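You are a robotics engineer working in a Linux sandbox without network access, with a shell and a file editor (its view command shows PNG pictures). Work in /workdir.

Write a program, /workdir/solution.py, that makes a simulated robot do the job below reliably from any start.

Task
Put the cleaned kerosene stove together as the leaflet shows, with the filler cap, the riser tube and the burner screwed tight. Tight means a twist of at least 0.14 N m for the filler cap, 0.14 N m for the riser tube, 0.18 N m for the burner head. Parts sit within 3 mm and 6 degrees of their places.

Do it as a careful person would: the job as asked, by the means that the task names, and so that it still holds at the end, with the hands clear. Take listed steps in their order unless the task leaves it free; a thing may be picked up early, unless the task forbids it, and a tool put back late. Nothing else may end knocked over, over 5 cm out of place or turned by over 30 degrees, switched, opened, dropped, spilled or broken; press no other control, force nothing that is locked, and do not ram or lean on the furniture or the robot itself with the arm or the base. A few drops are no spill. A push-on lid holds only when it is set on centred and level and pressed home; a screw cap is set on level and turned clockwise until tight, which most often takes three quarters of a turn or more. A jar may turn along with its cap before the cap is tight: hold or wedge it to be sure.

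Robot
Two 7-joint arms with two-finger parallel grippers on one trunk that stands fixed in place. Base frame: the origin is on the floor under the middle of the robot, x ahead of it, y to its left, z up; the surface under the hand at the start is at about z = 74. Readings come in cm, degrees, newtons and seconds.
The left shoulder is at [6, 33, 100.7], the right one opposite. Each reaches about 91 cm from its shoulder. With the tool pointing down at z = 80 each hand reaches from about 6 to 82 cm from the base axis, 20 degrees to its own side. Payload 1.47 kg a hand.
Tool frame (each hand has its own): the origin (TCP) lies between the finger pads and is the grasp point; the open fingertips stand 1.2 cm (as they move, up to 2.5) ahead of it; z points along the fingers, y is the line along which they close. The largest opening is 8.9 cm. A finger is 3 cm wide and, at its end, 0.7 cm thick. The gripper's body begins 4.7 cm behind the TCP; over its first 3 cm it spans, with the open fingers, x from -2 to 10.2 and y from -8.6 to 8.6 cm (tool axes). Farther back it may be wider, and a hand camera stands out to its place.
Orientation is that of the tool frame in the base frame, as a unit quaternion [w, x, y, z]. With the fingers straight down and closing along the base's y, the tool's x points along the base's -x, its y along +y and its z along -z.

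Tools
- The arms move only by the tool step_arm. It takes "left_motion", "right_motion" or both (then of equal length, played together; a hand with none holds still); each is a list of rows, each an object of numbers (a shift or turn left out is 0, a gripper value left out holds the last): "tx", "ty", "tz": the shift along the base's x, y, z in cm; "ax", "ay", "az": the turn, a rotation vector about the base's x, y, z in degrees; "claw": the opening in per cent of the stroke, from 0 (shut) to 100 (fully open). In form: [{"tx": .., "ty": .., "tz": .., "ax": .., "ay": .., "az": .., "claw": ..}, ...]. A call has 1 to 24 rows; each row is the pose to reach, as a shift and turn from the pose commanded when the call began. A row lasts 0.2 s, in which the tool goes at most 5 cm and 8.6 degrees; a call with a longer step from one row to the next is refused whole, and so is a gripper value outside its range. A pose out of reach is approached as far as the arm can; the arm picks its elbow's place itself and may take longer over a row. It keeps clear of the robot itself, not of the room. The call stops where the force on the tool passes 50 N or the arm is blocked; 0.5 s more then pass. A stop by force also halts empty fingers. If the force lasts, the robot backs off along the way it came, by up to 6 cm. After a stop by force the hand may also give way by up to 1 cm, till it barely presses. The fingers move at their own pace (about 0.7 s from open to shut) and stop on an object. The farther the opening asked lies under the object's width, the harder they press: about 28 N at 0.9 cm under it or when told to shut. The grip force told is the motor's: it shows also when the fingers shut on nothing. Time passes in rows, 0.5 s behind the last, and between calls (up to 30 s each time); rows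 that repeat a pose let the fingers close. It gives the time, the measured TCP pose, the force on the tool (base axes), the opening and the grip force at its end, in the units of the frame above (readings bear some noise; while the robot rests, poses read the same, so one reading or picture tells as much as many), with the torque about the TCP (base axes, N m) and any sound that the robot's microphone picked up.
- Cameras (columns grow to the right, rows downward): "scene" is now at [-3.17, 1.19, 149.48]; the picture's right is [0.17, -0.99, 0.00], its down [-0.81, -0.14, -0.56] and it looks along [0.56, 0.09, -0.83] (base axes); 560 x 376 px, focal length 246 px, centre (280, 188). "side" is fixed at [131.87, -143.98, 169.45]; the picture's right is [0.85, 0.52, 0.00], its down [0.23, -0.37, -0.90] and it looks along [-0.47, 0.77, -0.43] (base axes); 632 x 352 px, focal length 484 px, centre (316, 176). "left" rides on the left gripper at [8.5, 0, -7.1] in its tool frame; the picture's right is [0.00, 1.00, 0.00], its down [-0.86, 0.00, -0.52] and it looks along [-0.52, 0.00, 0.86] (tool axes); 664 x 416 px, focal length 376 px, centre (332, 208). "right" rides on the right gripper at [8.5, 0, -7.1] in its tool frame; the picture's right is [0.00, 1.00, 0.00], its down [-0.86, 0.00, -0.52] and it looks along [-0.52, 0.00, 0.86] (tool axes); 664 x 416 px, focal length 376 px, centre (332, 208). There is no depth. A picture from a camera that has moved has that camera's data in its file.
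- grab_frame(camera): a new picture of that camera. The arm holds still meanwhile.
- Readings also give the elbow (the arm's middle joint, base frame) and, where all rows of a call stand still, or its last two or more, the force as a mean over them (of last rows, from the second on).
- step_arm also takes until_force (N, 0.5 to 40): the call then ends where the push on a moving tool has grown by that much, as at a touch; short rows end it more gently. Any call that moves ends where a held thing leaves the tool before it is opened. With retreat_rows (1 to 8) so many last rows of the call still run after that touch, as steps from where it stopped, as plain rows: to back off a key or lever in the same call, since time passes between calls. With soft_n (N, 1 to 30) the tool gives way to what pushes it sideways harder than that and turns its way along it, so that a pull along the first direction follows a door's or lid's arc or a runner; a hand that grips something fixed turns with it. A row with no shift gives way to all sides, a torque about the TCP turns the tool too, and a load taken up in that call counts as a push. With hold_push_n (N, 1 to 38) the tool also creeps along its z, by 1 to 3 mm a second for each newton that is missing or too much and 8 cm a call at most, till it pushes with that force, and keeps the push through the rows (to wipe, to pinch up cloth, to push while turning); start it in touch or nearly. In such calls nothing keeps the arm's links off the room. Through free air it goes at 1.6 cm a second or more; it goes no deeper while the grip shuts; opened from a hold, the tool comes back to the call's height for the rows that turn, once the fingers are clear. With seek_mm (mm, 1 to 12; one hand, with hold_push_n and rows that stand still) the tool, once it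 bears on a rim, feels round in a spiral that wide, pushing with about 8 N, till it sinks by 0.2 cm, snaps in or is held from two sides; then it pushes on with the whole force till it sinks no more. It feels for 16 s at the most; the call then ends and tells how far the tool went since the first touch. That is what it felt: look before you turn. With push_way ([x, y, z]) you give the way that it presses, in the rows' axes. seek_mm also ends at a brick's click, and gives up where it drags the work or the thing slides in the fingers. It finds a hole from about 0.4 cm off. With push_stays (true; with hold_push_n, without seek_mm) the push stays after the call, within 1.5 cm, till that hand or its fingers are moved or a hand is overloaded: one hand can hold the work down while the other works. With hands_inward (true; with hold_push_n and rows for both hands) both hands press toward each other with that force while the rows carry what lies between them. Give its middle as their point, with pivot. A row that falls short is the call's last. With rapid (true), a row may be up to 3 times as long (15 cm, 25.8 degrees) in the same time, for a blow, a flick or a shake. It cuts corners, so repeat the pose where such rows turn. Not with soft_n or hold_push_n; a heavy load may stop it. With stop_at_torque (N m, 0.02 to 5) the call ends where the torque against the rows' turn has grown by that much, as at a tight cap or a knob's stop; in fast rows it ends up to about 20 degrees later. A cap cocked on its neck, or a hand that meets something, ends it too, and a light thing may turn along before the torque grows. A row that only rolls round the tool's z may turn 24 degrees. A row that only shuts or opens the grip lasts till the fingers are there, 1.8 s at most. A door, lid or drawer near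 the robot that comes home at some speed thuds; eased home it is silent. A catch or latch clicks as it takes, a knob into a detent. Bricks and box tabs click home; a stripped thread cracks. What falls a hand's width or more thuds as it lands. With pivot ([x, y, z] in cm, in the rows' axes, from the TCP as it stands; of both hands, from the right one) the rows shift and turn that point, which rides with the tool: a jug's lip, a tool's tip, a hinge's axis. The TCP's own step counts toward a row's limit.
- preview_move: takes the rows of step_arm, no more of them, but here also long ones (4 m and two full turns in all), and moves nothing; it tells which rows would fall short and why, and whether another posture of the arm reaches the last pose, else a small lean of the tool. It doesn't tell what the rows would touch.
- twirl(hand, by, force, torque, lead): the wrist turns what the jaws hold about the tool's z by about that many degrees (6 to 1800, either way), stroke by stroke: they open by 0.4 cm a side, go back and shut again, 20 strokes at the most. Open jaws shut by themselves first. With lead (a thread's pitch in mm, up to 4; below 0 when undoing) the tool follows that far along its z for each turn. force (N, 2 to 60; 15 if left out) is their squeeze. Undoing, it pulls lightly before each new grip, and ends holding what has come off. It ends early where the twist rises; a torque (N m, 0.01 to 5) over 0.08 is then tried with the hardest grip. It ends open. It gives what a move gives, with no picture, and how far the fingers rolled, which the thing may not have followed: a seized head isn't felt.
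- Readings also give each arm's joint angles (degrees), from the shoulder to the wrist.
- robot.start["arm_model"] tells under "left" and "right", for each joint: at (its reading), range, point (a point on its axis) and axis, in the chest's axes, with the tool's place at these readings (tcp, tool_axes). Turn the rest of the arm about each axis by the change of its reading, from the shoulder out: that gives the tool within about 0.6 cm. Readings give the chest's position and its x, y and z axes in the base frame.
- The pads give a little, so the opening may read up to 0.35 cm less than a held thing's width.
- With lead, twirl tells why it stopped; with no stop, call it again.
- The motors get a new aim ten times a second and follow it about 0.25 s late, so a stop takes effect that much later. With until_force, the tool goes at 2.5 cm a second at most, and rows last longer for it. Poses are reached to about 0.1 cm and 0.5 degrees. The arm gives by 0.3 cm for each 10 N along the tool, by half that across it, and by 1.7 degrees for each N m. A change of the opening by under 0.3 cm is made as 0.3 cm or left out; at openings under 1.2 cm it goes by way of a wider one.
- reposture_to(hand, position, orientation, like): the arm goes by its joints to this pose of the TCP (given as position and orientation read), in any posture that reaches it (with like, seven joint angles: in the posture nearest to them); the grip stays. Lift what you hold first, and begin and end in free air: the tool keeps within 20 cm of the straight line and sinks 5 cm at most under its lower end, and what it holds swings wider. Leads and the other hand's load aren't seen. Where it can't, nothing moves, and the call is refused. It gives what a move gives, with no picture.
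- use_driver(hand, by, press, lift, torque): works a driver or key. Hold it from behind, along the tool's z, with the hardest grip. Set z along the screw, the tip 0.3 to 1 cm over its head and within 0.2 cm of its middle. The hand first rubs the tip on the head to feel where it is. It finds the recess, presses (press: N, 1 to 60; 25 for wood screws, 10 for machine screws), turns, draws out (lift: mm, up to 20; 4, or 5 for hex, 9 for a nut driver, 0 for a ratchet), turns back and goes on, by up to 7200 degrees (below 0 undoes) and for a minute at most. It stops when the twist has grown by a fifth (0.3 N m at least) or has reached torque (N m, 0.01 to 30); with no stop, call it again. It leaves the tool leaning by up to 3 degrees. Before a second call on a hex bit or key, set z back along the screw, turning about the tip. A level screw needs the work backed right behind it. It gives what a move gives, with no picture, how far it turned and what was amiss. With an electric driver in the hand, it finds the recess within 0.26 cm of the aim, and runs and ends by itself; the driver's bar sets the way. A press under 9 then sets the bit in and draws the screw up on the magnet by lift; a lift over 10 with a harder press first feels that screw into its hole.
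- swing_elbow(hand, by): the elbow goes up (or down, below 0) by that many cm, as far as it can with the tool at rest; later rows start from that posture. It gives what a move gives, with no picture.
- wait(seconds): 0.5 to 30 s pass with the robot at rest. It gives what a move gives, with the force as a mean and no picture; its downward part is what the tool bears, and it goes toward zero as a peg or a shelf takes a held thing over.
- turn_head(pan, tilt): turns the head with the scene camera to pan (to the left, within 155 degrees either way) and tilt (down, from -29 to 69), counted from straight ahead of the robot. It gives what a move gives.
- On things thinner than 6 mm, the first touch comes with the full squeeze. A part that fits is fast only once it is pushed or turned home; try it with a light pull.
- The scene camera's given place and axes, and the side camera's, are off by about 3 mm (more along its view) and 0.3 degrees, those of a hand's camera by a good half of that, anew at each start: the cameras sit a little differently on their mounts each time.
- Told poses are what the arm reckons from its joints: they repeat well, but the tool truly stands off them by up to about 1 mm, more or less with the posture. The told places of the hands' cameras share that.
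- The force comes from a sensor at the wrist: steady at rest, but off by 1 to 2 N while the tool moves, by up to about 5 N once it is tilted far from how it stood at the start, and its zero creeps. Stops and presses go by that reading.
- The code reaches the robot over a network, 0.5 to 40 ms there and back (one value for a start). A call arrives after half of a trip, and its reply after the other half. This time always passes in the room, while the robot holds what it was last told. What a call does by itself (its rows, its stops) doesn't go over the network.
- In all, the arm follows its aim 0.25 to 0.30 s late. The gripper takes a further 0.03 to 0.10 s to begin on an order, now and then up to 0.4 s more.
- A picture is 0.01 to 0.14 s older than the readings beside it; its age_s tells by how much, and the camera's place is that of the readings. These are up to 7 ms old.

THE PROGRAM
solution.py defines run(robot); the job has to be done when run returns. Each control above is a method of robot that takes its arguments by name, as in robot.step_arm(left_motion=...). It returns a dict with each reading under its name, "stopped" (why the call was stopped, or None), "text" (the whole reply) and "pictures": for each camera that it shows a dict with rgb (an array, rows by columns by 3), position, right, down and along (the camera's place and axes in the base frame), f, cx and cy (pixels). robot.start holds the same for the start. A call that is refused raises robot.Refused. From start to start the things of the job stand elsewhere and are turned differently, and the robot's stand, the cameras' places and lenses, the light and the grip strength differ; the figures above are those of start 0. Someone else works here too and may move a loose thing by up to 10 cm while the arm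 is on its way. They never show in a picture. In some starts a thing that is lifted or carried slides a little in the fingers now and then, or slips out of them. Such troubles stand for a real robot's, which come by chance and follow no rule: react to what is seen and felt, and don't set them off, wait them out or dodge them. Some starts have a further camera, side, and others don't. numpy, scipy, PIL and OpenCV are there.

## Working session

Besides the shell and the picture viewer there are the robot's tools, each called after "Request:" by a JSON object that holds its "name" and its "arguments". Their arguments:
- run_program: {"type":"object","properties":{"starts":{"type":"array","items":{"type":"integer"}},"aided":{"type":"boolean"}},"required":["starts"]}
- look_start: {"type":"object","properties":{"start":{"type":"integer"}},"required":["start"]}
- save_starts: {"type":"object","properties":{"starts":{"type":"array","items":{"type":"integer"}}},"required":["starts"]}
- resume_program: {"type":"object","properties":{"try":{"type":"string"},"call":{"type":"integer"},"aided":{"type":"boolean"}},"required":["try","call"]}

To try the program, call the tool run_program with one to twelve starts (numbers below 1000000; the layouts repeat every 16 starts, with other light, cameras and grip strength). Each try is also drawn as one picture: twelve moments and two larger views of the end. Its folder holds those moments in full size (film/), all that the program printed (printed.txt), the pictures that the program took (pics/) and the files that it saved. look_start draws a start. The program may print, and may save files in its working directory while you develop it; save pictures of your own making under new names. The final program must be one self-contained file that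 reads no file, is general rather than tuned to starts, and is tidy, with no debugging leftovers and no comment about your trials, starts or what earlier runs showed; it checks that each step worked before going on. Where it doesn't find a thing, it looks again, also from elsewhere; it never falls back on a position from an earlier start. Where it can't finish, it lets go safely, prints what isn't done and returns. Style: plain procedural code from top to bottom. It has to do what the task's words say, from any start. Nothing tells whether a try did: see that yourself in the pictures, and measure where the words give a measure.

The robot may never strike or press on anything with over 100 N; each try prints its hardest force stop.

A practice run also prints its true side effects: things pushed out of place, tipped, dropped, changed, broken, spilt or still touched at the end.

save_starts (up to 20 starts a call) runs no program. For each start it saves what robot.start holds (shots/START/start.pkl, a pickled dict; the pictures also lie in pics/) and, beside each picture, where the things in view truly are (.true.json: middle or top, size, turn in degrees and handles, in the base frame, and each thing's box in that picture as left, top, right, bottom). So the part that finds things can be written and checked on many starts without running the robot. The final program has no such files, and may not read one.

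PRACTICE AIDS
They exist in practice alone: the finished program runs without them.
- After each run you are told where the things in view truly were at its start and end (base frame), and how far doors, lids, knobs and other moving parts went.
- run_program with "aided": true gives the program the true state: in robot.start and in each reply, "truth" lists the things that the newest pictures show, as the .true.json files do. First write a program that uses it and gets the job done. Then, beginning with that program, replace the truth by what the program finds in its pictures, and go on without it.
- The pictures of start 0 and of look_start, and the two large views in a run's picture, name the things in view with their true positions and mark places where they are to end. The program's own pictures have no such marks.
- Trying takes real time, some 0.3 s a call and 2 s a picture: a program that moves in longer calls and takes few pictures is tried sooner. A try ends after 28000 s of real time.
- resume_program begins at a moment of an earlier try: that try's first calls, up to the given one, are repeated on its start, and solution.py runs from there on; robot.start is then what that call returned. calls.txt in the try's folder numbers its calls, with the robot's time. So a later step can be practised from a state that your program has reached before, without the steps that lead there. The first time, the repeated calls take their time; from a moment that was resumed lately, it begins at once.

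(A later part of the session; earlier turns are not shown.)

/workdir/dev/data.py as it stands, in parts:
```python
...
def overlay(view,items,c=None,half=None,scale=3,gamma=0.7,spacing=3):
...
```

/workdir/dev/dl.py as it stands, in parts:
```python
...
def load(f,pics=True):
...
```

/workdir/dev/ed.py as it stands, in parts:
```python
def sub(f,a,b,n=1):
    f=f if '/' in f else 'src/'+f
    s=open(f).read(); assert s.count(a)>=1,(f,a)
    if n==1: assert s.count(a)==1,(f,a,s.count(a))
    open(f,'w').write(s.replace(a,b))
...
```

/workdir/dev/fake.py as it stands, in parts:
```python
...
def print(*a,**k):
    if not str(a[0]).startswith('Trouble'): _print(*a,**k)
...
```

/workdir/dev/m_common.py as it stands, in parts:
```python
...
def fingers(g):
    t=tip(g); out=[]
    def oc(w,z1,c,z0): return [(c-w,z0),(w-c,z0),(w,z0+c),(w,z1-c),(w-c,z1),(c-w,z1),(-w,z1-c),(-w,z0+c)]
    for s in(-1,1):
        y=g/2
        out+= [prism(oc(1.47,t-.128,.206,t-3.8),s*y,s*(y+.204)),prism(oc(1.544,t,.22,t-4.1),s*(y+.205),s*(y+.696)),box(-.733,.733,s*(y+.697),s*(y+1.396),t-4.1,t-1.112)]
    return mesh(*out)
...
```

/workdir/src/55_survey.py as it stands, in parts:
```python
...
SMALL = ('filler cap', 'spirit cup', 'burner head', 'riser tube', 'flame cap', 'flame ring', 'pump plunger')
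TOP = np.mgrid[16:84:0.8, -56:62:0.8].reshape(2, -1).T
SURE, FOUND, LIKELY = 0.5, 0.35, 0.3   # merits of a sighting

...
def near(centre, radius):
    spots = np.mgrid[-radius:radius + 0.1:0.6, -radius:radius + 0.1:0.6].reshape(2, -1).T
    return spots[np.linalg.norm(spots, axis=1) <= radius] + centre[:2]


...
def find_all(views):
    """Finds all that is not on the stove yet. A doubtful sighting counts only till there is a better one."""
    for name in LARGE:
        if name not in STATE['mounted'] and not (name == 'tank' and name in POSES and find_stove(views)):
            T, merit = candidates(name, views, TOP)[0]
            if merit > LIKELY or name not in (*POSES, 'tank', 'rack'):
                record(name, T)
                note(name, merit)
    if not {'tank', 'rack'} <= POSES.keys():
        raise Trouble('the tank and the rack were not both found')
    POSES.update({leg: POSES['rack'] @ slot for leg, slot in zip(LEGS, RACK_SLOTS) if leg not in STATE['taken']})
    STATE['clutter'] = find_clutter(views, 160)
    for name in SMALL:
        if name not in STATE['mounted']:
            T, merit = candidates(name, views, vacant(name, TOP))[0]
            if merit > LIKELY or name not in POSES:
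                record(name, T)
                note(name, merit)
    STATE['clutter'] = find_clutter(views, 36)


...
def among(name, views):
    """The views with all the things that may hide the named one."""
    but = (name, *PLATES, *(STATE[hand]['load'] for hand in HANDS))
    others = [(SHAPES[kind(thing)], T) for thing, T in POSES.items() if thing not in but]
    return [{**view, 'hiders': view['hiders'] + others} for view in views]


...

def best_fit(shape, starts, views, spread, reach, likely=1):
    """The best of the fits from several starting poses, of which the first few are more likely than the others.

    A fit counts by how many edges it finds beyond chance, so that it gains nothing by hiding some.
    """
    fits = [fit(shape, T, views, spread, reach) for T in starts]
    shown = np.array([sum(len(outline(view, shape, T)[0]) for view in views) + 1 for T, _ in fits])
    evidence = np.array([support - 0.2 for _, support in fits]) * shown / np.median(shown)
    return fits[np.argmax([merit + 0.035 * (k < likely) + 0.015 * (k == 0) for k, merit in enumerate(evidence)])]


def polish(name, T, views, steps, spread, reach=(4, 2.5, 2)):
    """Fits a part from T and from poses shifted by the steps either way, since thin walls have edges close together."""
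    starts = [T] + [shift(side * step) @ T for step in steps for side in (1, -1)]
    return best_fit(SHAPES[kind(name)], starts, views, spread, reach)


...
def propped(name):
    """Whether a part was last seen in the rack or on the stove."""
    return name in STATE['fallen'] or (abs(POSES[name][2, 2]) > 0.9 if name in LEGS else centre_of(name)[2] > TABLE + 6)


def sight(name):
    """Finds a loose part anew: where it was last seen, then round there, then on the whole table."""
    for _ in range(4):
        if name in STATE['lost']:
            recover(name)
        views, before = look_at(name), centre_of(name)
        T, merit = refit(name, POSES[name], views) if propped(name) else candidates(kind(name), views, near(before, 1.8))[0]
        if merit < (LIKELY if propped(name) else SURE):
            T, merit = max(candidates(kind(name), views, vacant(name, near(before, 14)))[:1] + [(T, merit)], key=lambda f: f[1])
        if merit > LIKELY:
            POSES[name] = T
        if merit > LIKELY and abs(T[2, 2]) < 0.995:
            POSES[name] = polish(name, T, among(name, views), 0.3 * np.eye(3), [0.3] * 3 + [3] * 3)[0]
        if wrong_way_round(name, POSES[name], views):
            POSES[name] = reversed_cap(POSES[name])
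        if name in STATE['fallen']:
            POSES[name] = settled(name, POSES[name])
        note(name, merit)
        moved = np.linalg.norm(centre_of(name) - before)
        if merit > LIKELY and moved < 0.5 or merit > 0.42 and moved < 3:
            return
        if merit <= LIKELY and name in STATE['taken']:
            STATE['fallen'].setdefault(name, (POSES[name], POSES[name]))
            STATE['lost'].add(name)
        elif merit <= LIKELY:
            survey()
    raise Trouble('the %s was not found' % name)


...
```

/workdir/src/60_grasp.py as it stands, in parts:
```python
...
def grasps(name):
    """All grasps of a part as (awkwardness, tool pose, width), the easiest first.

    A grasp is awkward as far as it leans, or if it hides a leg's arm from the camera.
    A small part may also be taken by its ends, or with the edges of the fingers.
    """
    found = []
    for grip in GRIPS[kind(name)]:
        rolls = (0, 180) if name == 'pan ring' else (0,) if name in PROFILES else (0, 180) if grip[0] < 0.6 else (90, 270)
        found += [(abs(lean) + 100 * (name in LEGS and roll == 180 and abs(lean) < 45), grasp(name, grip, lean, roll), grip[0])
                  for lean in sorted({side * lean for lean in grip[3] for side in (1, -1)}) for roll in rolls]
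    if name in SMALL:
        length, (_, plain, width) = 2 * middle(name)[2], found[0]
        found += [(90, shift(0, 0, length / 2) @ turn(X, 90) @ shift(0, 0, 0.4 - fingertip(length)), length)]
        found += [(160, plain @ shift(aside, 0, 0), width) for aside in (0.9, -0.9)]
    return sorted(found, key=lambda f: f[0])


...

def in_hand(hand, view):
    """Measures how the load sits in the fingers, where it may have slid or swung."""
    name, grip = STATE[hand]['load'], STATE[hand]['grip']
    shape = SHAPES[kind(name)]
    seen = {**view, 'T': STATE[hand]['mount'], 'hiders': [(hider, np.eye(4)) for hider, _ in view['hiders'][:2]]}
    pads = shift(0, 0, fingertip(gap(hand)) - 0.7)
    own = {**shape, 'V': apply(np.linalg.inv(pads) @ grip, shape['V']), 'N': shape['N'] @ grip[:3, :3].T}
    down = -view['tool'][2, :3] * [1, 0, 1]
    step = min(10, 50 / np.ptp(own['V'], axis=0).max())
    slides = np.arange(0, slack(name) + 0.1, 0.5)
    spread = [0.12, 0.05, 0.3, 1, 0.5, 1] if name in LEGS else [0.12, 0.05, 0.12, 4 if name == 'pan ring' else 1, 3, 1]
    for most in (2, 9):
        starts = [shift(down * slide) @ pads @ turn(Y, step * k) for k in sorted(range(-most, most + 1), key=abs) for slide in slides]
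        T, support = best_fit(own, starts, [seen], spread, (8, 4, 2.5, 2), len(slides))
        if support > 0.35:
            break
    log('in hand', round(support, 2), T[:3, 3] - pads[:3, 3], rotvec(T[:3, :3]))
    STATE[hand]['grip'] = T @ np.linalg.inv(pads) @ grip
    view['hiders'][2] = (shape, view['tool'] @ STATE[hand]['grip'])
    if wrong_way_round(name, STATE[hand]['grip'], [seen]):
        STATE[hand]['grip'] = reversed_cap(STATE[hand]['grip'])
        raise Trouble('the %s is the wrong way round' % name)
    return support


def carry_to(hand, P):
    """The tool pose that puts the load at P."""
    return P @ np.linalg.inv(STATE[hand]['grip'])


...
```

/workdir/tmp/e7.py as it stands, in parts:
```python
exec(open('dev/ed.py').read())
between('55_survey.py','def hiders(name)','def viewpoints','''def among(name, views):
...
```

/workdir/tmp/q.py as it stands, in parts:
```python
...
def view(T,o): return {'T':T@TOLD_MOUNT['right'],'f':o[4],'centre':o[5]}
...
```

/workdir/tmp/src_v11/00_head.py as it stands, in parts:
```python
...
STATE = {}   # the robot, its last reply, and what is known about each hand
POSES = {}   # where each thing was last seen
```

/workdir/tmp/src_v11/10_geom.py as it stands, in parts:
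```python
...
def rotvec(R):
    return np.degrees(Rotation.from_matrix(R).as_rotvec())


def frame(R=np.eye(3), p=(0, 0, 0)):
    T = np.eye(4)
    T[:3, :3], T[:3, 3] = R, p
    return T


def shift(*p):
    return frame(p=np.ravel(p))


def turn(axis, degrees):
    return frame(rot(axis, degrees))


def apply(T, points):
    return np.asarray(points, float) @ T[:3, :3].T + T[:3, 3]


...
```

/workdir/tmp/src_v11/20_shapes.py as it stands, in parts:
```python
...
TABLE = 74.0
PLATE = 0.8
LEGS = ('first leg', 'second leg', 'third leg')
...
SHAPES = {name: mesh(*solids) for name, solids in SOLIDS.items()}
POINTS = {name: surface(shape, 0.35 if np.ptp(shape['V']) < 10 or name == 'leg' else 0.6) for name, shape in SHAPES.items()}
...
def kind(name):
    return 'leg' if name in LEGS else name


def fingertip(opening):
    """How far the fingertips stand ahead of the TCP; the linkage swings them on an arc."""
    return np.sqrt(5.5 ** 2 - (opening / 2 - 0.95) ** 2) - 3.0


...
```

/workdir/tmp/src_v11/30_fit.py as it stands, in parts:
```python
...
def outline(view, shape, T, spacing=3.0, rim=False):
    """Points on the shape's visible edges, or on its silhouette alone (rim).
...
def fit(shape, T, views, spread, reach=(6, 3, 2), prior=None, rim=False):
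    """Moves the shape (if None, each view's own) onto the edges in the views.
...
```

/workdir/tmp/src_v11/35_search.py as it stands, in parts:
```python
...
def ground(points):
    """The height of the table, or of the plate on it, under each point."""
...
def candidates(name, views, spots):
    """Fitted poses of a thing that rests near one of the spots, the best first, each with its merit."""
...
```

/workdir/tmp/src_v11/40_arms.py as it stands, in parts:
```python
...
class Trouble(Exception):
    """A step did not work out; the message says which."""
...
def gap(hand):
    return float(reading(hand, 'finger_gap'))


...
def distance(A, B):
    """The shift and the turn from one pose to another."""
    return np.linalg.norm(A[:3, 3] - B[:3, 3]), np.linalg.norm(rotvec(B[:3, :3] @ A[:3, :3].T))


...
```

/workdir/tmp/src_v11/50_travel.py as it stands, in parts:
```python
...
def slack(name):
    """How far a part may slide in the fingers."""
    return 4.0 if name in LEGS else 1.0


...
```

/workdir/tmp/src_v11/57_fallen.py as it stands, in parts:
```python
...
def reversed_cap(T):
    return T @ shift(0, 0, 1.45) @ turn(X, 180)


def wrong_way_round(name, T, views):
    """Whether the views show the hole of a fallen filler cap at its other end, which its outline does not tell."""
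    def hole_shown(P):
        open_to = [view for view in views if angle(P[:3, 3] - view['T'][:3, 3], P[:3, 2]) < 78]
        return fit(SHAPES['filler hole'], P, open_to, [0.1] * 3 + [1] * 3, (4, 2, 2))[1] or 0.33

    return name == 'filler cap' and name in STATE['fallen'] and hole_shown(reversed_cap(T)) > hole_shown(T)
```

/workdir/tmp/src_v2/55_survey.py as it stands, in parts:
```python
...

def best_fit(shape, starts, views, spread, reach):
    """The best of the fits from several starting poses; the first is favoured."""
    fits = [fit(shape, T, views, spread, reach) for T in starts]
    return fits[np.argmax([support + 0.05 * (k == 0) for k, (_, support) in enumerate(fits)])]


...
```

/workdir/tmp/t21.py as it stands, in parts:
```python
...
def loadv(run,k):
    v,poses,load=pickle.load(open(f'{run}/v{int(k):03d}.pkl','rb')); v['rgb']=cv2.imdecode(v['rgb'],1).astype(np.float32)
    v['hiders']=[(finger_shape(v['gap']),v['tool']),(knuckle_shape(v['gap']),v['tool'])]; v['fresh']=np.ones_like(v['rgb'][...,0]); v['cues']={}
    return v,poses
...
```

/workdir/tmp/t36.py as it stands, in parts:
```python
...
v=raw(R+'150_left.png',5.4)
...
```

```bash
cd /workdir; cp tmp/src_v11/55_survey.py tmp/src_v11/60_grasp.py src/; python3 - <<'P'
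exec(open('dev/ed.py').read())
sub('src/55_survey.py','''def best_fit(shape, starts, views, spread, reach, likely=1):
    """The best of the fits from several starting poses, of which the first few are more likely than the others."""
    fits = [fit(shape, T, views, spread, reach) for T in starts]
    return fits[np.argmax([support + 0.035 * (k < likely) + 0.015 * (k == 0) for k, (_, support) in enumerate(fits)])]
''','''def best_fit(shape, starts, views, spread, reach):
    """The best of the fits from several starting poses, of which the first is more likely than the others."""
    fits = [fit(shape, T, views, spread, reach) for T in starts]
    return fits[np.argmax([support + 0.05 * (k == 0) for k, (_, support) in enumerate(fits)])]
''')
s=open('src/60_grasp.py').read()
a=s.index('def in_hand(');b=s.index('def carry_to(')
s=s[:a]+'''def pinch(hand):
    """The middle of where the pads touch the load, in the tool's frame."""
    points = apply(STATE[hand]['grip'], POINTS[kind(STATE[hand]['load'])])
    pad = [1.5, 9, fingertip(gap(hand)) - 0.1]
    away = gap(hand) / 2 - np.abs(points[:, 1]) + np.maximum(np.c_[np.abs(points[:, :2]), points[:, 2]] - pad, 0).sum(1)
    return np.average(points, 0, np.exp((away.min() - away) / 0.1)) * [1, 0, 1]


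def in_hand(hand, view):
    """Measures how the load sits in the fingers, where it may have slid or swung. Returns the share of its edges that are seen.

    A fit counts by how many edges it finds beyond chance, so that it gains nothing by hiding some.
    """
    name, grip, pads = STATE[hand]['load'], STATE[hand]['grip'], shift(pinch(hand))
    shape = SHAPES[kind(name)]
    seen = {**view, 'T': STATE[hand]['mount'], 'hiders': [(hider, np.eye(4)) for hider, _ in view['hiders'][:2]]}
    own = {**shape, 'V': apply(np.linalg.inv(pads) @ grip, shape['V']), 'N': shape['N'] @ grip[:3, :3].T}
    down, step = -view['tool'][2, :3] * [1, 0, 1], min(10, 50 / np.ptp(own['V'], axis=0).max())
    spread = [0.12, 0.05, 0.3, 1, 0.5, 1] if name in LEGS else [0.12, 0.05, 0.12, 4 if name == 'pan ring' else 1, 3, 1]
    usual, fits = max(len(outline(seen, own, pads)[0]), 150), []
    for k in sorted(range(-10, 11), key=abs):
        for slide in np.arange(0, slack(name) + 0.1, 0.5):
            T, support = fit(own, shift(down * slide) @ pads @ turn(Y, step * k), [seen], spread, (8, 4, 2.5, 2))
            evidence = (support - 0.2) * len(outline(seen, own, T)[0]) / usual
            fits.append((evidence + 0.07 * (k == 0) + 0.015 * (slide == 0), support, T))
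        _, support, T = max(fits, key=lambda f: f[0])
        if k >= 2 and support > 0.35:
            break
    log('in hand', round(support, 2), T[:3, 3] - pads[:3, 3], rotvec(T[:3, :3]))
    STATE[hand]['grip'] = T @ np.linalg.inv(pads) @ grip
    view['hiders'][2] = (shape, view['tool'] @ STATE[hand]['grip'])
    if wrong_way_round(name, STATE[hand]['grip'], [seen]):
        STATE[hand]['grip'] = reversed_cap(STATE[hand]['grip'])
        raise Trouble('the %s is the wrong way round' % name)
    return support


'''+s[b:]
open('src/60_grasp.py','w').write(s)
P
export OMP_NUM_THREADS=1; python3 tmp/t36.py
cat > tmp/t39.py <<'P'
__name__='x'
exec(open('/workdir/tmp/t21.py').read())
def log(*a): pass
rng=np.random.default_rng(0); n=0; bad=0; t0=time.time(); stats={}
for run in sorted(glob.glob('/workdir/runs/03[0-7]_start*'))[int(sys.argv[1])::2]:
    try: L=open(run+'/log.txt').read()
    except: continue
    for k,old in re.findall(r'(\d+) look \w+\nin hand (\S+)',L)[1::2]:
        try: v,poses=loadv(run,k); name=pickle.load(open(f'{run}/v{int(k):03d}.pkl','rb'))[2]
        except Exception as e: continue
        h=v['hand']; g=np.linalg.inv(v['tool'])@poses[name]; gap=lambda hh:v['gap']
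        STATE[h]={'load':name,'grip':g,'mount':np.linalg.inv(v['tool'])@v['T']}
        p=shift(pinch(h)); size=np.ptp(SHAPES[kind(name)]['V'],axis=0).max()
        d=v['tool'][2,:3]*[1,0,1]*rng.uniform(0,float(sys.argv[2]))
        STATE[h]['grip']=shift(d+rng.normal(0,0.07,3)*[1,0.3,1])@p@turn(Y,rng.normal(0,min(2,8/size))+float(sys.argv[3])*rng.choice([-1,1])*min(1,8/size))@np.linalg.inv(p)@g
        v['hiders'].append(None); s=in_hand(h,v)
        err=np.linalg.norm(apply(STATE[h]['grip'],[0,0,0])-g[:3,3]); stats.setdefault(kind(name),[]).append(err)
        if err>0.3: print(run[-12:],k,name,old,round(s,2),round(err,2),round(distance(g,STATE[h]['grip'])[1],1))
for k,e in stats.items(): print(k,len(e),np.round(np.percentile(e,[50,90,100]),2))
print(time.time()-t0)
P
(python3 tmp/t39.py 0 0.6 0 > tmp/o0.txt &  python3 tmp/t39.py 1 0.6 0 > tmp/o1.txt; wait); cat tmp/o0.txt tmp/o1.txt
```

```text
0.6025368674047208 [57.77 41.08 75.19]
(np.float64(0.0946438432150883), np.float64(0.062139591911492195)) 60
last 0.6523389910003332 [-0.12  0.01 -0.05]
in hand 0.59 [-0.24 -0.01  0.21] [-0.11  1.13 -0.17]
  load from seat [[-0.01  0.02  1.  ]
 [ 0.06 -0.14  6.12]]
in hand 0.53 [-0.01  0.    0.06] [-0.09 -5.51 -0.17]
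  seen tank 0.7 [35.1  11.3  79.35] tilt 0.0 -178.8
  load from seat [[ 0.1   0.01  1.  ]
 [-0.5   0.01  6.79]]
in hand 0.52 [ 0.14 -0.    0.43] [  0.02 -36.92   0.36]
  load from seat [[ 0.28 -0.78  0.55]
 [-1.77  4.96  9.56]]
in hand 0.55 [ 0.03  0.01 -0.03] [-0.03 -0.27 -0.02]
  seen tank 0.62 [36.17 11.29 79.34] tilt 0.0 -179.2
  load from seat [[ 0.84  0.01  0.54]
 [-4.51  0.08 10.36]]
/030_start48 215 third leg 0.66 0.0 0.45 0.3
/030_start52 47 first leg 0.63 0.0 0.4 0.6
/030_start52 75 first leg 0.58 0.62 0.51 0.7
/030_start52 191 second leg 0.55 0.61 0.48 0.7
031_start121 470 flame cap 0.43 0.5 0.45 2.4
031_start125 446 first leg 0.42 0.42 0.33 0.9
031_start125 477 second leg 0.71 0.7 0.32 0.9
031_start125 507 third leg 0.66 0.62 0.37 0.4
032_start129 715 third leg 0.68 0.0 0.36 0.8
032_start139 182 pump plunger 0.58 0.0 0.31 0.5
032_start139 636 second leg 0.7 0.11 1.47 0.6
032_start139 709 second leg 0.72 0.73 0.96 0.3
032_start139 799 pan ring 0.5 0.05 0.58 1.1
037_start173 524 third leg 0.66 0.7 0.45 0.7
leg 34 [0.14 0.47 1.47]
filler cap 19 [0.05 0.08 0.18]
pump plunger 13 [0.04 0.18 0.31]
riser tube 9 [0.01 0.06 0.06]
spirit cup 10 [0.04 0.11 0.18]
burner head 9 [0.01 0.01 0.02]
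flame ring 9 [0.02 0.03 0.03]
flame cap 10 [0.11 0.3  0.45]
pan ring 10 [0.02 0.09 0.58]
57.13169813156128
/030_start50 236 second leg 0.58 0.61 3.48 0.3
/030_start50 366 third leg 0.66 0.73 0.33 0.1
/030_start53 47 first leg 0.72 0.0 0.4 0.6
/030_start53 185 second leg 0.68 0.75 0.32 0.5
/030_start53 215 third leg 0.62 0.24 5.19 11.3
/030_start61 293 third leg 0.66 0.56 1.58 0.3
031_start118 427 first leg 0.61 0.7 0.67 2.3
032_start130 653 second leg 0.66 0.69 0.46 0.5
032_start135 311 spirit cup 0.45 0.02 0.35 0.1
032_start135 332 spirit cup 0.5 0.51 0.72 18.0
032_start135 639 third leg 0.73 0.69 0.39 0.5
032_start143 528 first leg 0.68 0.65 0.4 0.5
037_start171 440 first leg 0.68 0.71 0.41 0.6
leg 36 [0.17 0.56 5.19]
filler cap 15 [0.02 0.06 0.14]
pump plunger 17 [0.04 0.06 0.09]
riser tube 10 [0.03 0.07 0.09]
spirit cup 10 [0.04 0.39 0.72]
burner head 9 [0.01 0.02 0.03]
flame ring 10 [0.01 0.03 0.03]
flame cap 10 [0.08 0.14 0.2 ]
pan ring 7 [0.01 0.02 0.03]
60.19324827194214
```

View /workdir/tmp/a.png

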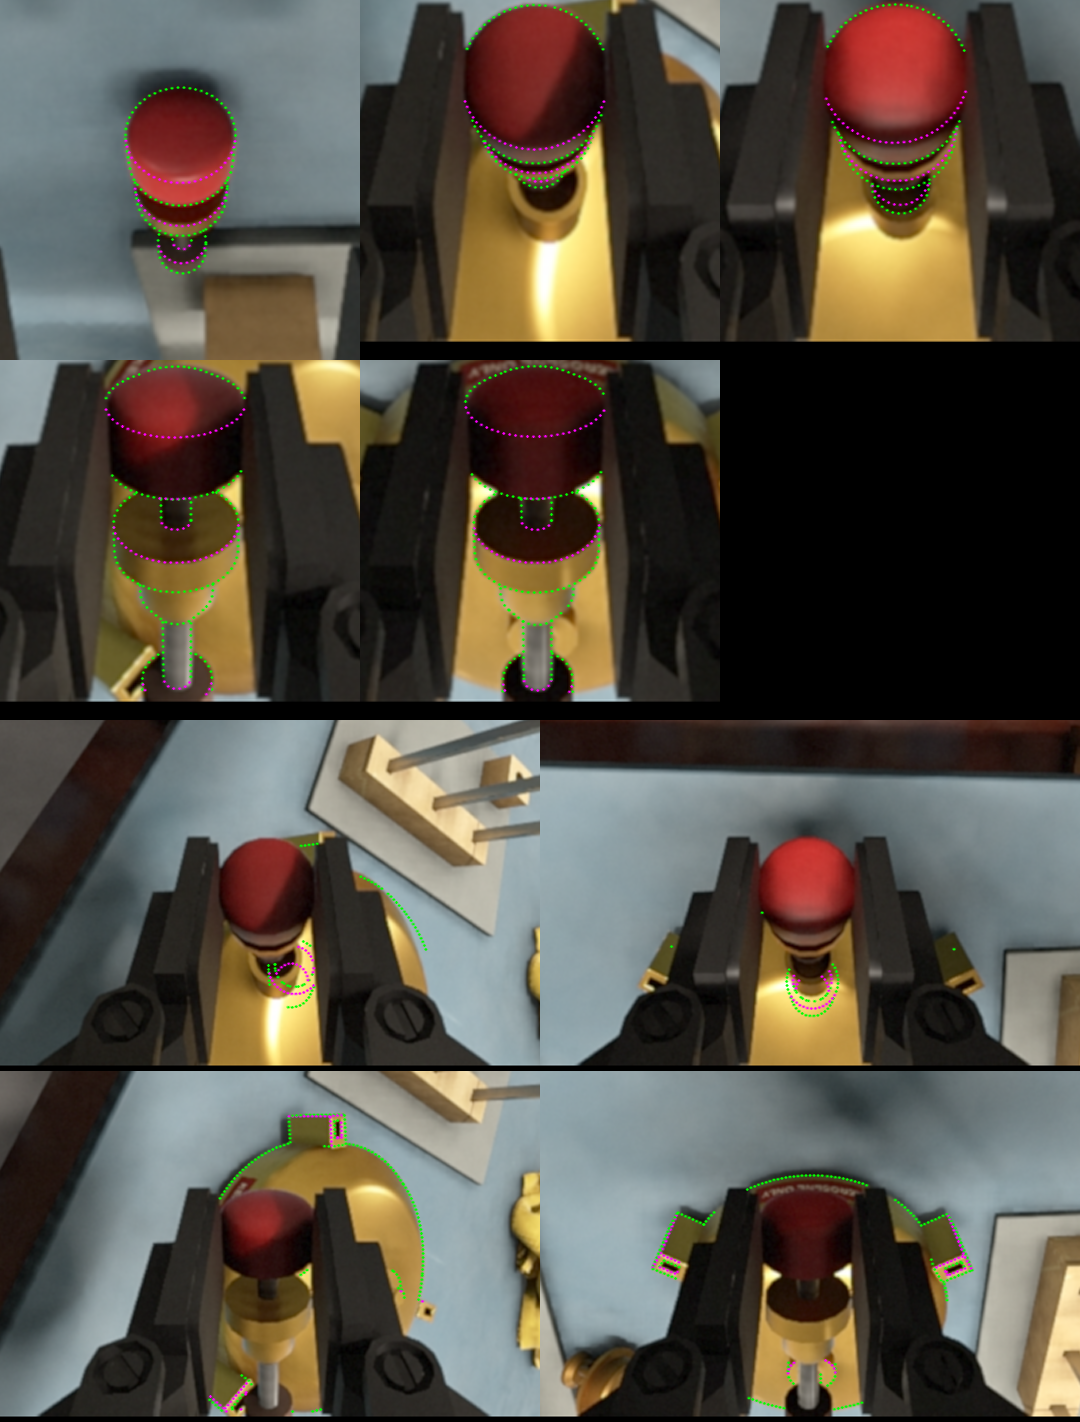

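```bash
cd /workdir; python3 - <<'P'
s=open('tmp/t39.py').read()
s=s.replace("rng=np.random","""new_in_hand=in_hand
o=open('/workdir/tmp/src_v11/60_grasp.py').read(); exec(o[o.index('def in_hand('):o.index('def carry_to(')].replace('best_fit','old_best')); old_in_hand=in_hand; in_hand=new_in_hand
o=open('/workdir/tmp/src_v11/55_survey.py').read(); exec(o[o.index('def best_fit('):o.index('def polish(')].replace('best_fit','old_best'))
rng=np.random""",1)
s=s.replace("""        v['hiders'].append(None); s=in_hand(h,v)""","""        v['hiders'].append(None); g0=STATE[h]['grip'].copy(); so=old_in_hand(h,v); eo=np.linalg.norm(STATE[h]['grip'][:3,3]-g[:3,3]); STATE[h]['grip']=g0; s=in_hand(h,v)""")
s=s.replace(".append(err)",".append((err,eo))").replace("if err>0.3: print(","if max(err,eo)>0.5: print(").replace("round(distance(g,STATE[h]['grip'])[1],1))","round(distance(g,STATE[h]['grip'])[1],1),'old',round(so,2),round(eo,2),'shown',len(outline({**v,'hiders':v['hiders'][:2]},SHAPES[kind(name)],poses[name])[0]))").replace("np.percentile(e,[50,90,100])","np.percentile(e,[50,90,100],axis=0).T.ravel()")
s=s.replace("        h=v['hand'];","        if fit(SHAPES[kind(name)],poses[name],[v],[0.1]*3+[1]*3,(2,))[1]<0.2: print('stale',run[-12:],k); continue\n        h=v['hand'];")
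open('tmp/t39.py','w').write(s)
P
export OMP_NUM_THREADS=1; (python3 tmp/t39.py 0 0.6 0 > tmp/o0.txt &  python3 tmp/t39.py 1 0.6 0 > tmp/o1.txt; wait); cat tmp/o0.txt tmp/o1.txt
```

```text
stale /030_start48 215
stale /030_start52 47
/030_start52 191 second leg 0.55 0.6 0.47 0.8 old 0.63 0.83 shown 272
031_start121 470 flame cap 0.43 0.48 0.26 3.9 old 0.5 0.57 shown 110
031_start125 507 third leg 0.66 0.67 0.8 1.1 old 0.67 0.8 shown 289
stale 032_start129 715
stale 032_start139 182
stale 032_start139 636
032_start139 709 second leg 0.72 0.67 1.29 0.2 old 0.72 0.15 shown 198
stale 032_start139 799
leg 30 [0.14 0.47 1.29 0.12 0.39 0.83]
filler cap 19 [0.05 0.09 0.25 0.07 0.13 0.39]
pump plunger 12 [0.02 0.08 0.25 0.02 0.06 0.08]
riser tube 9 [0.02 0.07 0.11 0.02 0.07 0.11]
spirit cup 10 [0.03 0.08 0.12 0.03 0.07 0.09]
burner head 9 [0.01 0.01 0.01 0.01 0.01 0.01]
flame ring 9 [0.01 0.02 0.02 0.01 0.02 0.02]
flame cap 10 [0.07 0.18 0.26 0.1  0.26 0.57]
pan ring 9 [0.01 0.02 0.03 0.01 0.02 0.03]
95.36551260948181
/030_start50 236 second leg 0.58 0.61 3.48 0.3 old 0.61 3.49 shown 257
stale /030_start53 47
stale /030_start53 215
/030_start53 243 third leg 0.62 0.64 0.03 0.1 old 0.68 0.59 shown 265
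stale /030_start61 145
/030_start61 293 third leg 0.66 0.56 1.65 0.3 old 0.65 0.04 shown 239
031_start118 427 first leg 0.61 0.64 0.12 0.9 old 0.69 0.62 shown 273
031_start118 487 third leg 0.67 0.7 0.97 3.3 old 0.69 0.89 shown 274
031_start122 433 first leg 0.71 0.71 0.09 0.1 old 0.79 1.01 shown 165
031_start126 438 first leg 0.71 0.71 0.58 0.5 old 0.7 0.56 shown 161
stale 032_start135 311
032_start135 332 spirit cup 0.5 0.52 0.71 18.0 old 0.55 0.15 shown 135
032_start135 575 first leg 0.76 0.66 1.51 1.1 old 0.78 0.04 shown 270
stale 032_start143 477
032_start143 528 first leg 0.68 0.68 0.02 0.0 old 0.74 0.77 shown 277
leg 33 [0.09 0.89 3.48 0.2  0.74 3.49]
filler cap 15 [0.06 0.11 0.24 0.06 0.12 0.25]
pump plunger 17 [0.03 0.05 0.06 0.03 0.05 0.06]
riser tube 10 [0.02 0.08 0.09 0.02 0.08 0.09]
spirit cup 9 [0.04 0.2  0.71 0.03 0.09 0.15]
burner head 9 [0.02 0.11 0.4  0.02 0.11 0.39]
flame ring 10 [0.02 0.03 0.04 0.02 0.03 0.04]
flame cap 9 [0.05 0.1  0.12 0.05 0.1  0.14]
pan ring 7 [0.   0.01 0.02 0.   0.01 0.02]
95.80060911178589
```

```bash
cd /workdir; python3 - <<'P'
exec(open('dev/ed.py').read())
sub('src/60_grasp.py','''    A fit counts by how many edges it finds beyond chance, so that it gains nothing by hiding some.
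''','''    A fit that hides some of the edges counts for less.
''')
sub('src/60_grasp.py','''            evidence = (support - 0.2) * len(outline(seen, own, T)[0]) / usual
            fits.append((evidence + 0.07 * (k == 0) + 0.015 * (slide == 0), support, T))
''','''            shown = min(len(outline(seen, own, T)[0]) / usual, 1)
            fits.append((support * np.sqrt(shown) + 0.05 * (k == 0) + 0.015 * (k == slide == 0), support, T))
''')
P
export OMP_NUM_THREADS=1; python3 tmp/t36.py | grep "in hand"; (python3 tmp/t39.py 0 0.6 0 > tmp/o0.txt &  python3 tmp/t39.py 1 0.6 0 > tmp/o1.txt; wait); cat tmp/o0.txt tmp/o1.txt | grep -v stale
```

```text
in hand 0.59 [-0.24 -0.01  0.21] [-0.11  1.13 -0.17]
in hand 0.51 [ 0.02 -0.   -0.03] [0.06 1.21 0.09]
in hand 0.56 [ 0.12 -0.    0.48] [  0.02 -43.55   0.03]
in hand 0.55 [ 0.01  0.01 -0.  ] [-0.02 -0.27  0.  ]
/030_start52 191 second leg 0.55 0.6 0.47 0.8 old 0.63 0.83 shown 272
031_start121 470 flame cap 0.43 0.48 0.26 3.9 old 0.5 0.57 shown 110
031_start125 507 third leg 0.66 0.67 0.8 1.1 old 0.67 0.8 shown 289
032_start139 727 second leg 0.6 0.68 0.59 1.7 old 0.59 0.09 shown 285
leg 30 [0.14 0.47 0.8  0.12 0.39 0.83]
filler cap 19 [0.05 0.09 0.25 0.07 0.13 0.39]
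pump plunger 12 [0.02 0.05 0.08 0.02 0.06 0.08]
riser tube 9 [0.02 0.07 0.11 0.02 0.07 0.11]
spirit cup 10 [0.03 0.07 0.09 0.03 0.07 0.09]
burner head 9 [0.01 0.01 0.01 0.01 0.01 0.01]
flame ring 9 [0.01 0.02 0.02 0.01 0.02 0.02]
flame cap 10 [0.07 0.18 0.26 0.1  0.26 0.57]
pan ring 9 [0.01 0.02 0.03 0.01 0.02 0.03]
85.37009024620056
/030_start50 236 second leg 0.58 0.61 3.48 0.3 old 0.61 3.49 shown 257
/030_start53 243 third leg 0.62 0.64 0.03 0.1 old 0.68 0.59 shown 265
031_start118 427 first leg 0.61 0.7 0.68 2.3 old 0.69 0.62 shown 273
031_start118 487 third leg 0.67 0.7 0.97 3.3 old 0.69 0.89 shown 274
031_start122 433 first leg 0.71 0.72 0.49 0.2 old 0.79 1.01 shown 165
031_start126 438 first leg 0.71 0.71 0.58 0.5 old 0.7 0.56 shown 161
032_start135 332 spirit cup 0.5 0.52 0.71 18.0 old 0.55 0.15 shown 135
032_start143 528 first leg 0.68 0.68 0.11 0.7 old 0.74 0.77 shown 277
leg 33 [0.15 0.56 3.48 0.2  0.74 3.49]
filler cap 15 [0.06 0.11 0.24 0.06 0.12 0.25]
pump plunger 17 [0.03 0.05 0.06 0.03 0.05 0.06]
riser tube 10 [0.02 0.08 0.09 0.02 0.08 0.09]
spirit cup 9 [0.04 0.2  0.71 0.03 0.09 0.15]
burner head 9 [0.02 0.11 0.4  0.02 0.11 0.39]
flame ring 10 [0.02 0.03 0.04 0.02 0.03 0.04]
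flame cap 9 [0.08 0.15 0.25 0.05 0.1  0.14]
pan ring 7 [0.   0.01 0.02 0.   0.01 0.02]
92.51179027557373
```

```bash
cd /workdir; cat > tmp/t40.py <<'P'
__name__='x'
exec(open('/workdir/tmp/t21.py').read())
def log(*a): print(*a)
ims=[]
for run,k in (('032_start135',332),('031_start118',487),('030_start50',236)):
    run='runs/'+run; v,poses=loadv(run,k); name=pickle.load(open(f'{run}/v{int(k):03d}.pkl','rb'))[2]
    h=v['hand']; g=np.linalg.inv(v['tool'])@poses[name]; gap=lambda hh:v['gap']
    STATE[h]={'load':name,'grip':shift(0.3*v['tool'][2,:3]*[1,0,1])@g,'mount':np.linalg.inv(v['tool'])@v['T']}
    w={**v,'hiders':v['hiders']+[None]}; in_hand(h,w); print(pinch(h))
    ims.append(np.vstack([overlay(v,[(SHAPES[kind(name)],T)],c=(328,230),scale=480,half=185,spacing=6) for T in (poses[name],v['tool']@STATE[h]['grip'])]))
cv2.imwrite('tmp/a.png',np.hstack(ims)[...,::-1])
P
export OMP_NUM_THREADS=1; python3 tmp/t40.py
```

```text
in hand 0.51 [-0.15 -0.01 -0.21] [ -0.12 -18.02   0.14]
[ 0.23 -0.    1.86]
in hand 0.7 [-0.26  0.    0.21] [ 0.01  0.33 -0.09]
[-0.04 -0.   -0.41]
in hand 0.61 [-0.03  0.    3.47] [ 0.03  0.01 -0.08]
[-0.39  0.    3.28]
```

View /workdir/tmp/a.png

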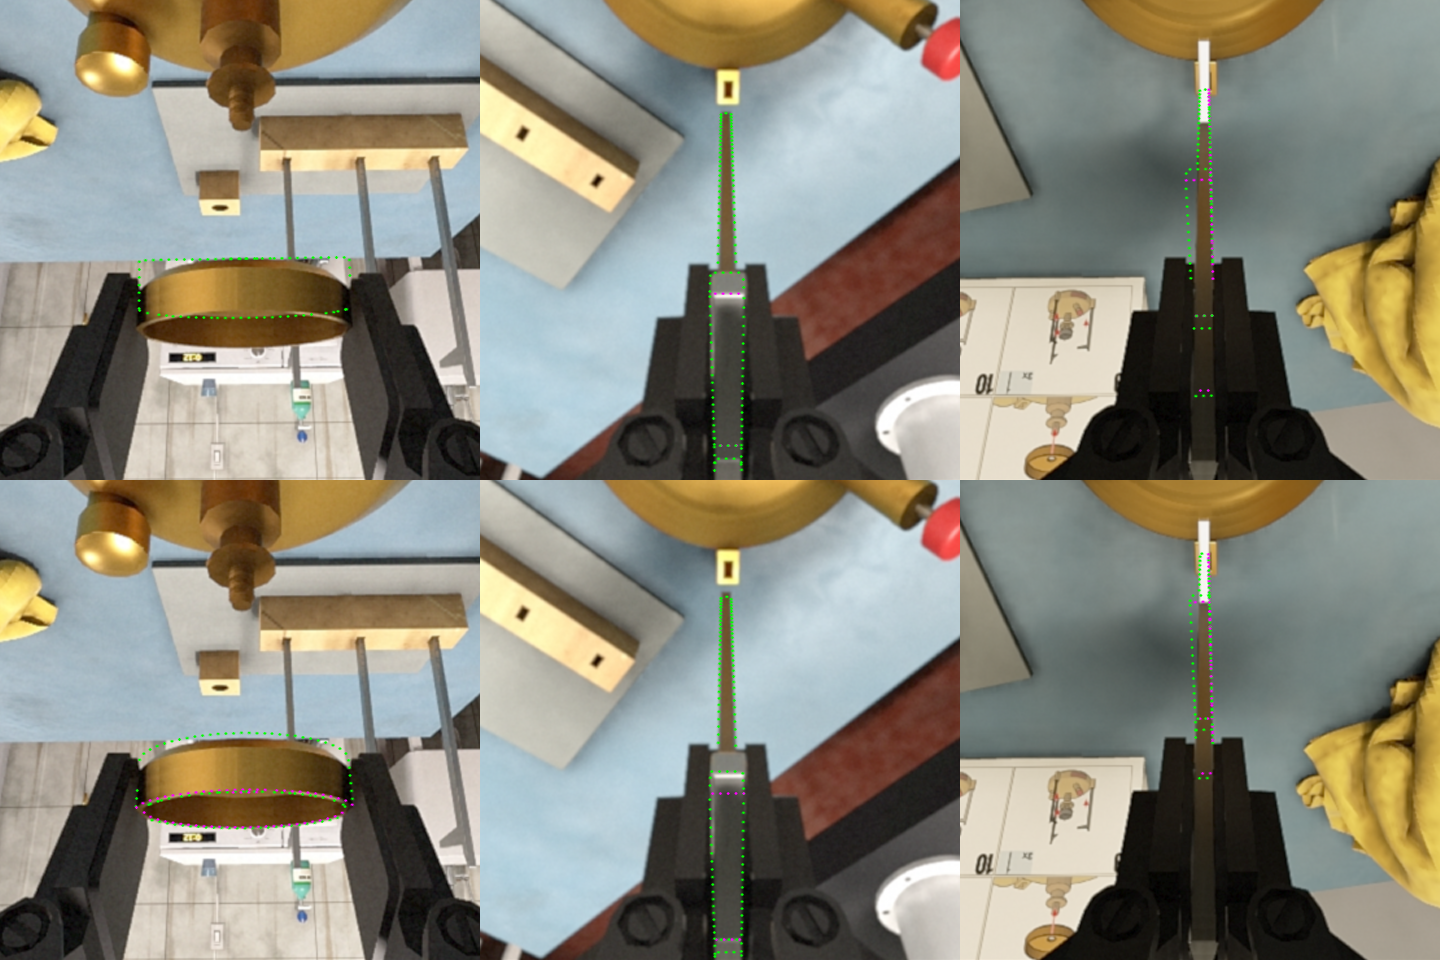

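```bash
cd /workdir; python3 - <<'P'
exec(open('dev/ed.py').read())
sub('src/60_grasp.py','''    A grasp is awkward as far as it leans, or if it hides a leg's arm from the camera.
    A small part may also be taken by its ends, or with the edges of the fingers.
    """
    found = []
''','''    A grasp is awkward as far as it leans, or if it hides a leg's arm or the plunger's rod from the camera.
    A small part may also be taken by its ends, or with the edges of the fingers.
    """
    def hides(lean, roll):
        return name in LEGS and roll == 180 and abs(lean) < 45 or name == 'pump plunger' and 30 < lean < 70

    found = []
''')
sub('src/60_grasp.py','''(abs(lean) + 100 * (name in LEGS and roll == 180 and abs(lean) < 45), grasp''','''(abs(lean) + 100 * hides(lean, roll), grasp''')
sub('src/55_survey.py','''            T, merit = candidates(name, views, TOP)[0]
            if merit > LIKELY or name not in (*POSES''','''            T, merit = candidates(name, views, TOP[TOP[:, 0] < REACH])[0]
            if merit > LIKELY or name not in (*POSES''')
sub('src/55_survey.py','''SURE, FOUND''','''REACH = 66   # how far ahead the middle of a large thing can be for the hands to work on it
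SURE, FOUND''')
sub('src/55_survey.py','''        if merit > LIKELY:
            POSES[name] = T
        if merit > LIKELY and abs(T[2, 2]) < 0.995:
            POSES[name] = polish(name, T, among(name, views), 0.3 * np.eye(3), [0.3] * 3 + [3] * 3)[0]
''','''        if merit > LIKELY:
            POSES[name] = pinned_down(name, T, among(name, views))
''')
sub('src/55_survey.py','''def sight(name):''','''def pinned_down(name, T, views):
    """A close fit of a loose part that does not rely on the height of the ground under it."""
    if abs(T[2, 2]) < 0.995:
        return polish(name, T, views, 0.3 * np.eye(3), [0.3] * 3 + [3] * 3)[0]
    P = polish(name, T, views, [PLATE * Z], [0.5, 0.5, 0.08, 0.7, 0.7, 3], (8, 4, 2.5, 2))[0]
    return P if abs(P[2, 3] - T[2, 3]) > PLATE / 2 else T


def sight(name):''')
P
cat > tmp/t41.py <<'P'
__name__='x'
exec(open('/workdir/tmp/t21.py').read())
def log(*a): pass
n=0;res=[]
for run in sorted(glob.glob('/workdir/runs/03[1-7]_start*'))[int(sys.argv[1])::2]:
    try: L=open(run+'/log.txt').read().split('\n')
    except: continue
    looks=[]; on=False
    for i,l in enumerate(L[:-1]):
        m=re.match(r'(\d+) look',l)
        if m: looks.append(m[1])
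        m=re.match(r'  seen (\w+ \w+) (\S+) .* tilt (\S+)',l)
        if m and L[i+1].startswith('plan') and float(m[3])<5:
            name=m[1]
            try: (a,_),(b,P)=loadv(run,looks[-2]),loadv(run,looks[-1])
            except: continue
            POSES.clear(); POSES.update(P); T=P[name]; V=among(name,[a,b])
            if fit(SHAPES[kind(name)],T,V,[0.1]*3+[1]*3,(2,))[1]<0.25: continue
            e0=distance(pinned_down(name,T,V),T)[0]; es=[]
            if name in SMALL and 'board' in POSES and ground(T[None,:3,3])[0]>TABLE and not propped(name) if STATE.setdefault('fallen',{})=={} else 0:
                del POSES['board']; W,mer=candidates(name,[a,b],near(T[:3,3],1.8))[0]
                es=[round(mer,2),round(distance(W,T)[0],2),round(distance(pinned_down(name,W,V),T)[0],2)]
            res.append([e0]+es)
            if e0>0.01 or es and es[2]>0.25: print(run[-12:],looks[-1],name,round(e0,2),es)
print(len(res),sum(len(r)>1 for r in res),np.median([r for r in res if len(r)>1],0))
P
export OMP_NUM_THREADS=1; time (python3 tmp/t41.py 0 > tmp/o0.txt &  python3 tmp/t41.py 1 > tmp/o1.txt; wait); cat tmp/o0.txt tmp/o1.txt | sed 's/np.float64//g'
```

```text
031_start112 30 filler cap 0.0 [(0.54), (0.68), (0.69)]
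031_start112 384 flame cap 0.0 [(0.5), (0.63), (0.61)]
031_start116 30 filler cap 0.0 [(0.6), (0.68), (0.68)]
031_start116 389 flame cap 0.0 [(0.52), (0.48), (0.38)]
031_start121 30 filler cap 0.0 [(0.58), (0.61), (0.62)]
031_start121 440 flame cap 0.0 [(0.44), (0.47), (0.49)]
031_start125 30 filler cap 0.0 [(0.57), (0.63), (0.63)]
032_start129 30 filler cap 0.0 [(0.53), (0.51), (0.52)]
032_start129 47 filler cap 0.0 [(0.58), (0.65), (0.65)]
032_start129 384 spirit cup 0.0 [(0.45), (0.93), (0.93)]
032_start129 537 flame ring 0.0 [(0.52), (1.27), (1.92)]
032_start129 567 flame cap 0.0 [(0.53), (0.34), (0.26)]
032_start133 30 filler cap 0.0 [(0.57), (0.62), (0.63)]
032_start133 47 filler cap 0.0 [(0.59), (0.7), (0.71)]
032_start139 30 filler cap 0.0 [(0.59), (0.65), (0.66)]
032_start139 75 filler cap 0.0 [(0.52), (0.71), (0.7)]
032_start139 549 flame cap 0.0 [(0.55), (0.38), (0.4)]
033_start146 509 flame cap 0.0 [(0.51), (0.51), (0.51)]
033_start148 30 filler cap 0.0 [(0.58), (0.72), (0.73)]
033_start148 540 flame cap 0.0 [(0.5), (0.67), (0.48)]
033_start148 587 flame cap 0.0 [(0.46), (0.6), (0.59)]
034_start149 30 filler cap 0.0 [(0.59), (0.68), (0.68)]
034_start149 47 filler cap 0.0 [(0.54), (0.58), (0.59)]
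034_start153 30 filler cap 0.0 [(0.59), (0.6), (0.61)]
037_start173 30 filler cap 0.0 [(0.56), (0.64), (0.65)]
037_start173 417 flame cap 0.0 [(0.5), (0.7), (0.71)]
109 60 [0.   0.51 0.63 0.18]
031_start115 30 filler cap 0.0 [(0.52), (0.49), (0.49)]
031_start118 30 filler cap 0.0 [(0.54), (1.28), (1.25)]
031_start118 385 flame cap 0.0 [(0.58), (0.41), (0.42)]
031_start122 30 filler cap 0.0 [(0.56), (0.62), (0.63)]
031_start126 30 filler cap 0.0 [(0.58), (0.68), (0.68)]
031_start126 393 flame cap 0.0 [(0.45), (0.76), (0.77)]
032_start130 30 filler cap 0.0 [(0.56), (0.61), (0.62)]
032_start130 522 flame cap 0.0 [(0.47), (0.64), (0.6)]
032_start135 30 filler cap 0.0 [(0.54), (0.52), (0.52)]
032_start143 30 filler cap 0.0 [(0.55), (0.61), (0.62)]
032_start143 467 flame cap 0.0 [(0.45), (0.64), (0.54)]
033_start147 30 filler cap 0.0 [(0.58), (0.71), (0.71)]
033_start147 80 filler cap 0.0 [(0.61), (0.66), (0.66)]
034_start148 30 filler cap 0.0 [(0.59), (0.73), (0.72)]
034_start152 30 filler cap 0.0 [(0.55), (0.71), (0.71)]
034_start152 81 filler cap 0.0 [(0.55), (1.33), (1.29)]
034_start156 30 filler cap 0.0 [(0.58), (0.66), (0.66)]
034_start156 79 filler cap 0.0 [(0.62), (0.68), (0.67)]
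037_start171 30 filler cap 0.0 [(0.58), (0.63), (0.64)]
037_start171 259 spirit cup 0.0 [(0.46), (0.29), (0.31)]
037_start171 399 flame cap 0.0 [(0.54), (0.52), (0.5)]
037_start174 30 filler cap 0.0 [(0.52), (1.23), (1.22)]
037_start174 387 flame cap 0.0 [(0.4), (0.75), (0.71)]
103 56 [0.   0.54 0.6  0.17]
real	1m34.942s
user	2m59.601s
sys	0m3.151s
```

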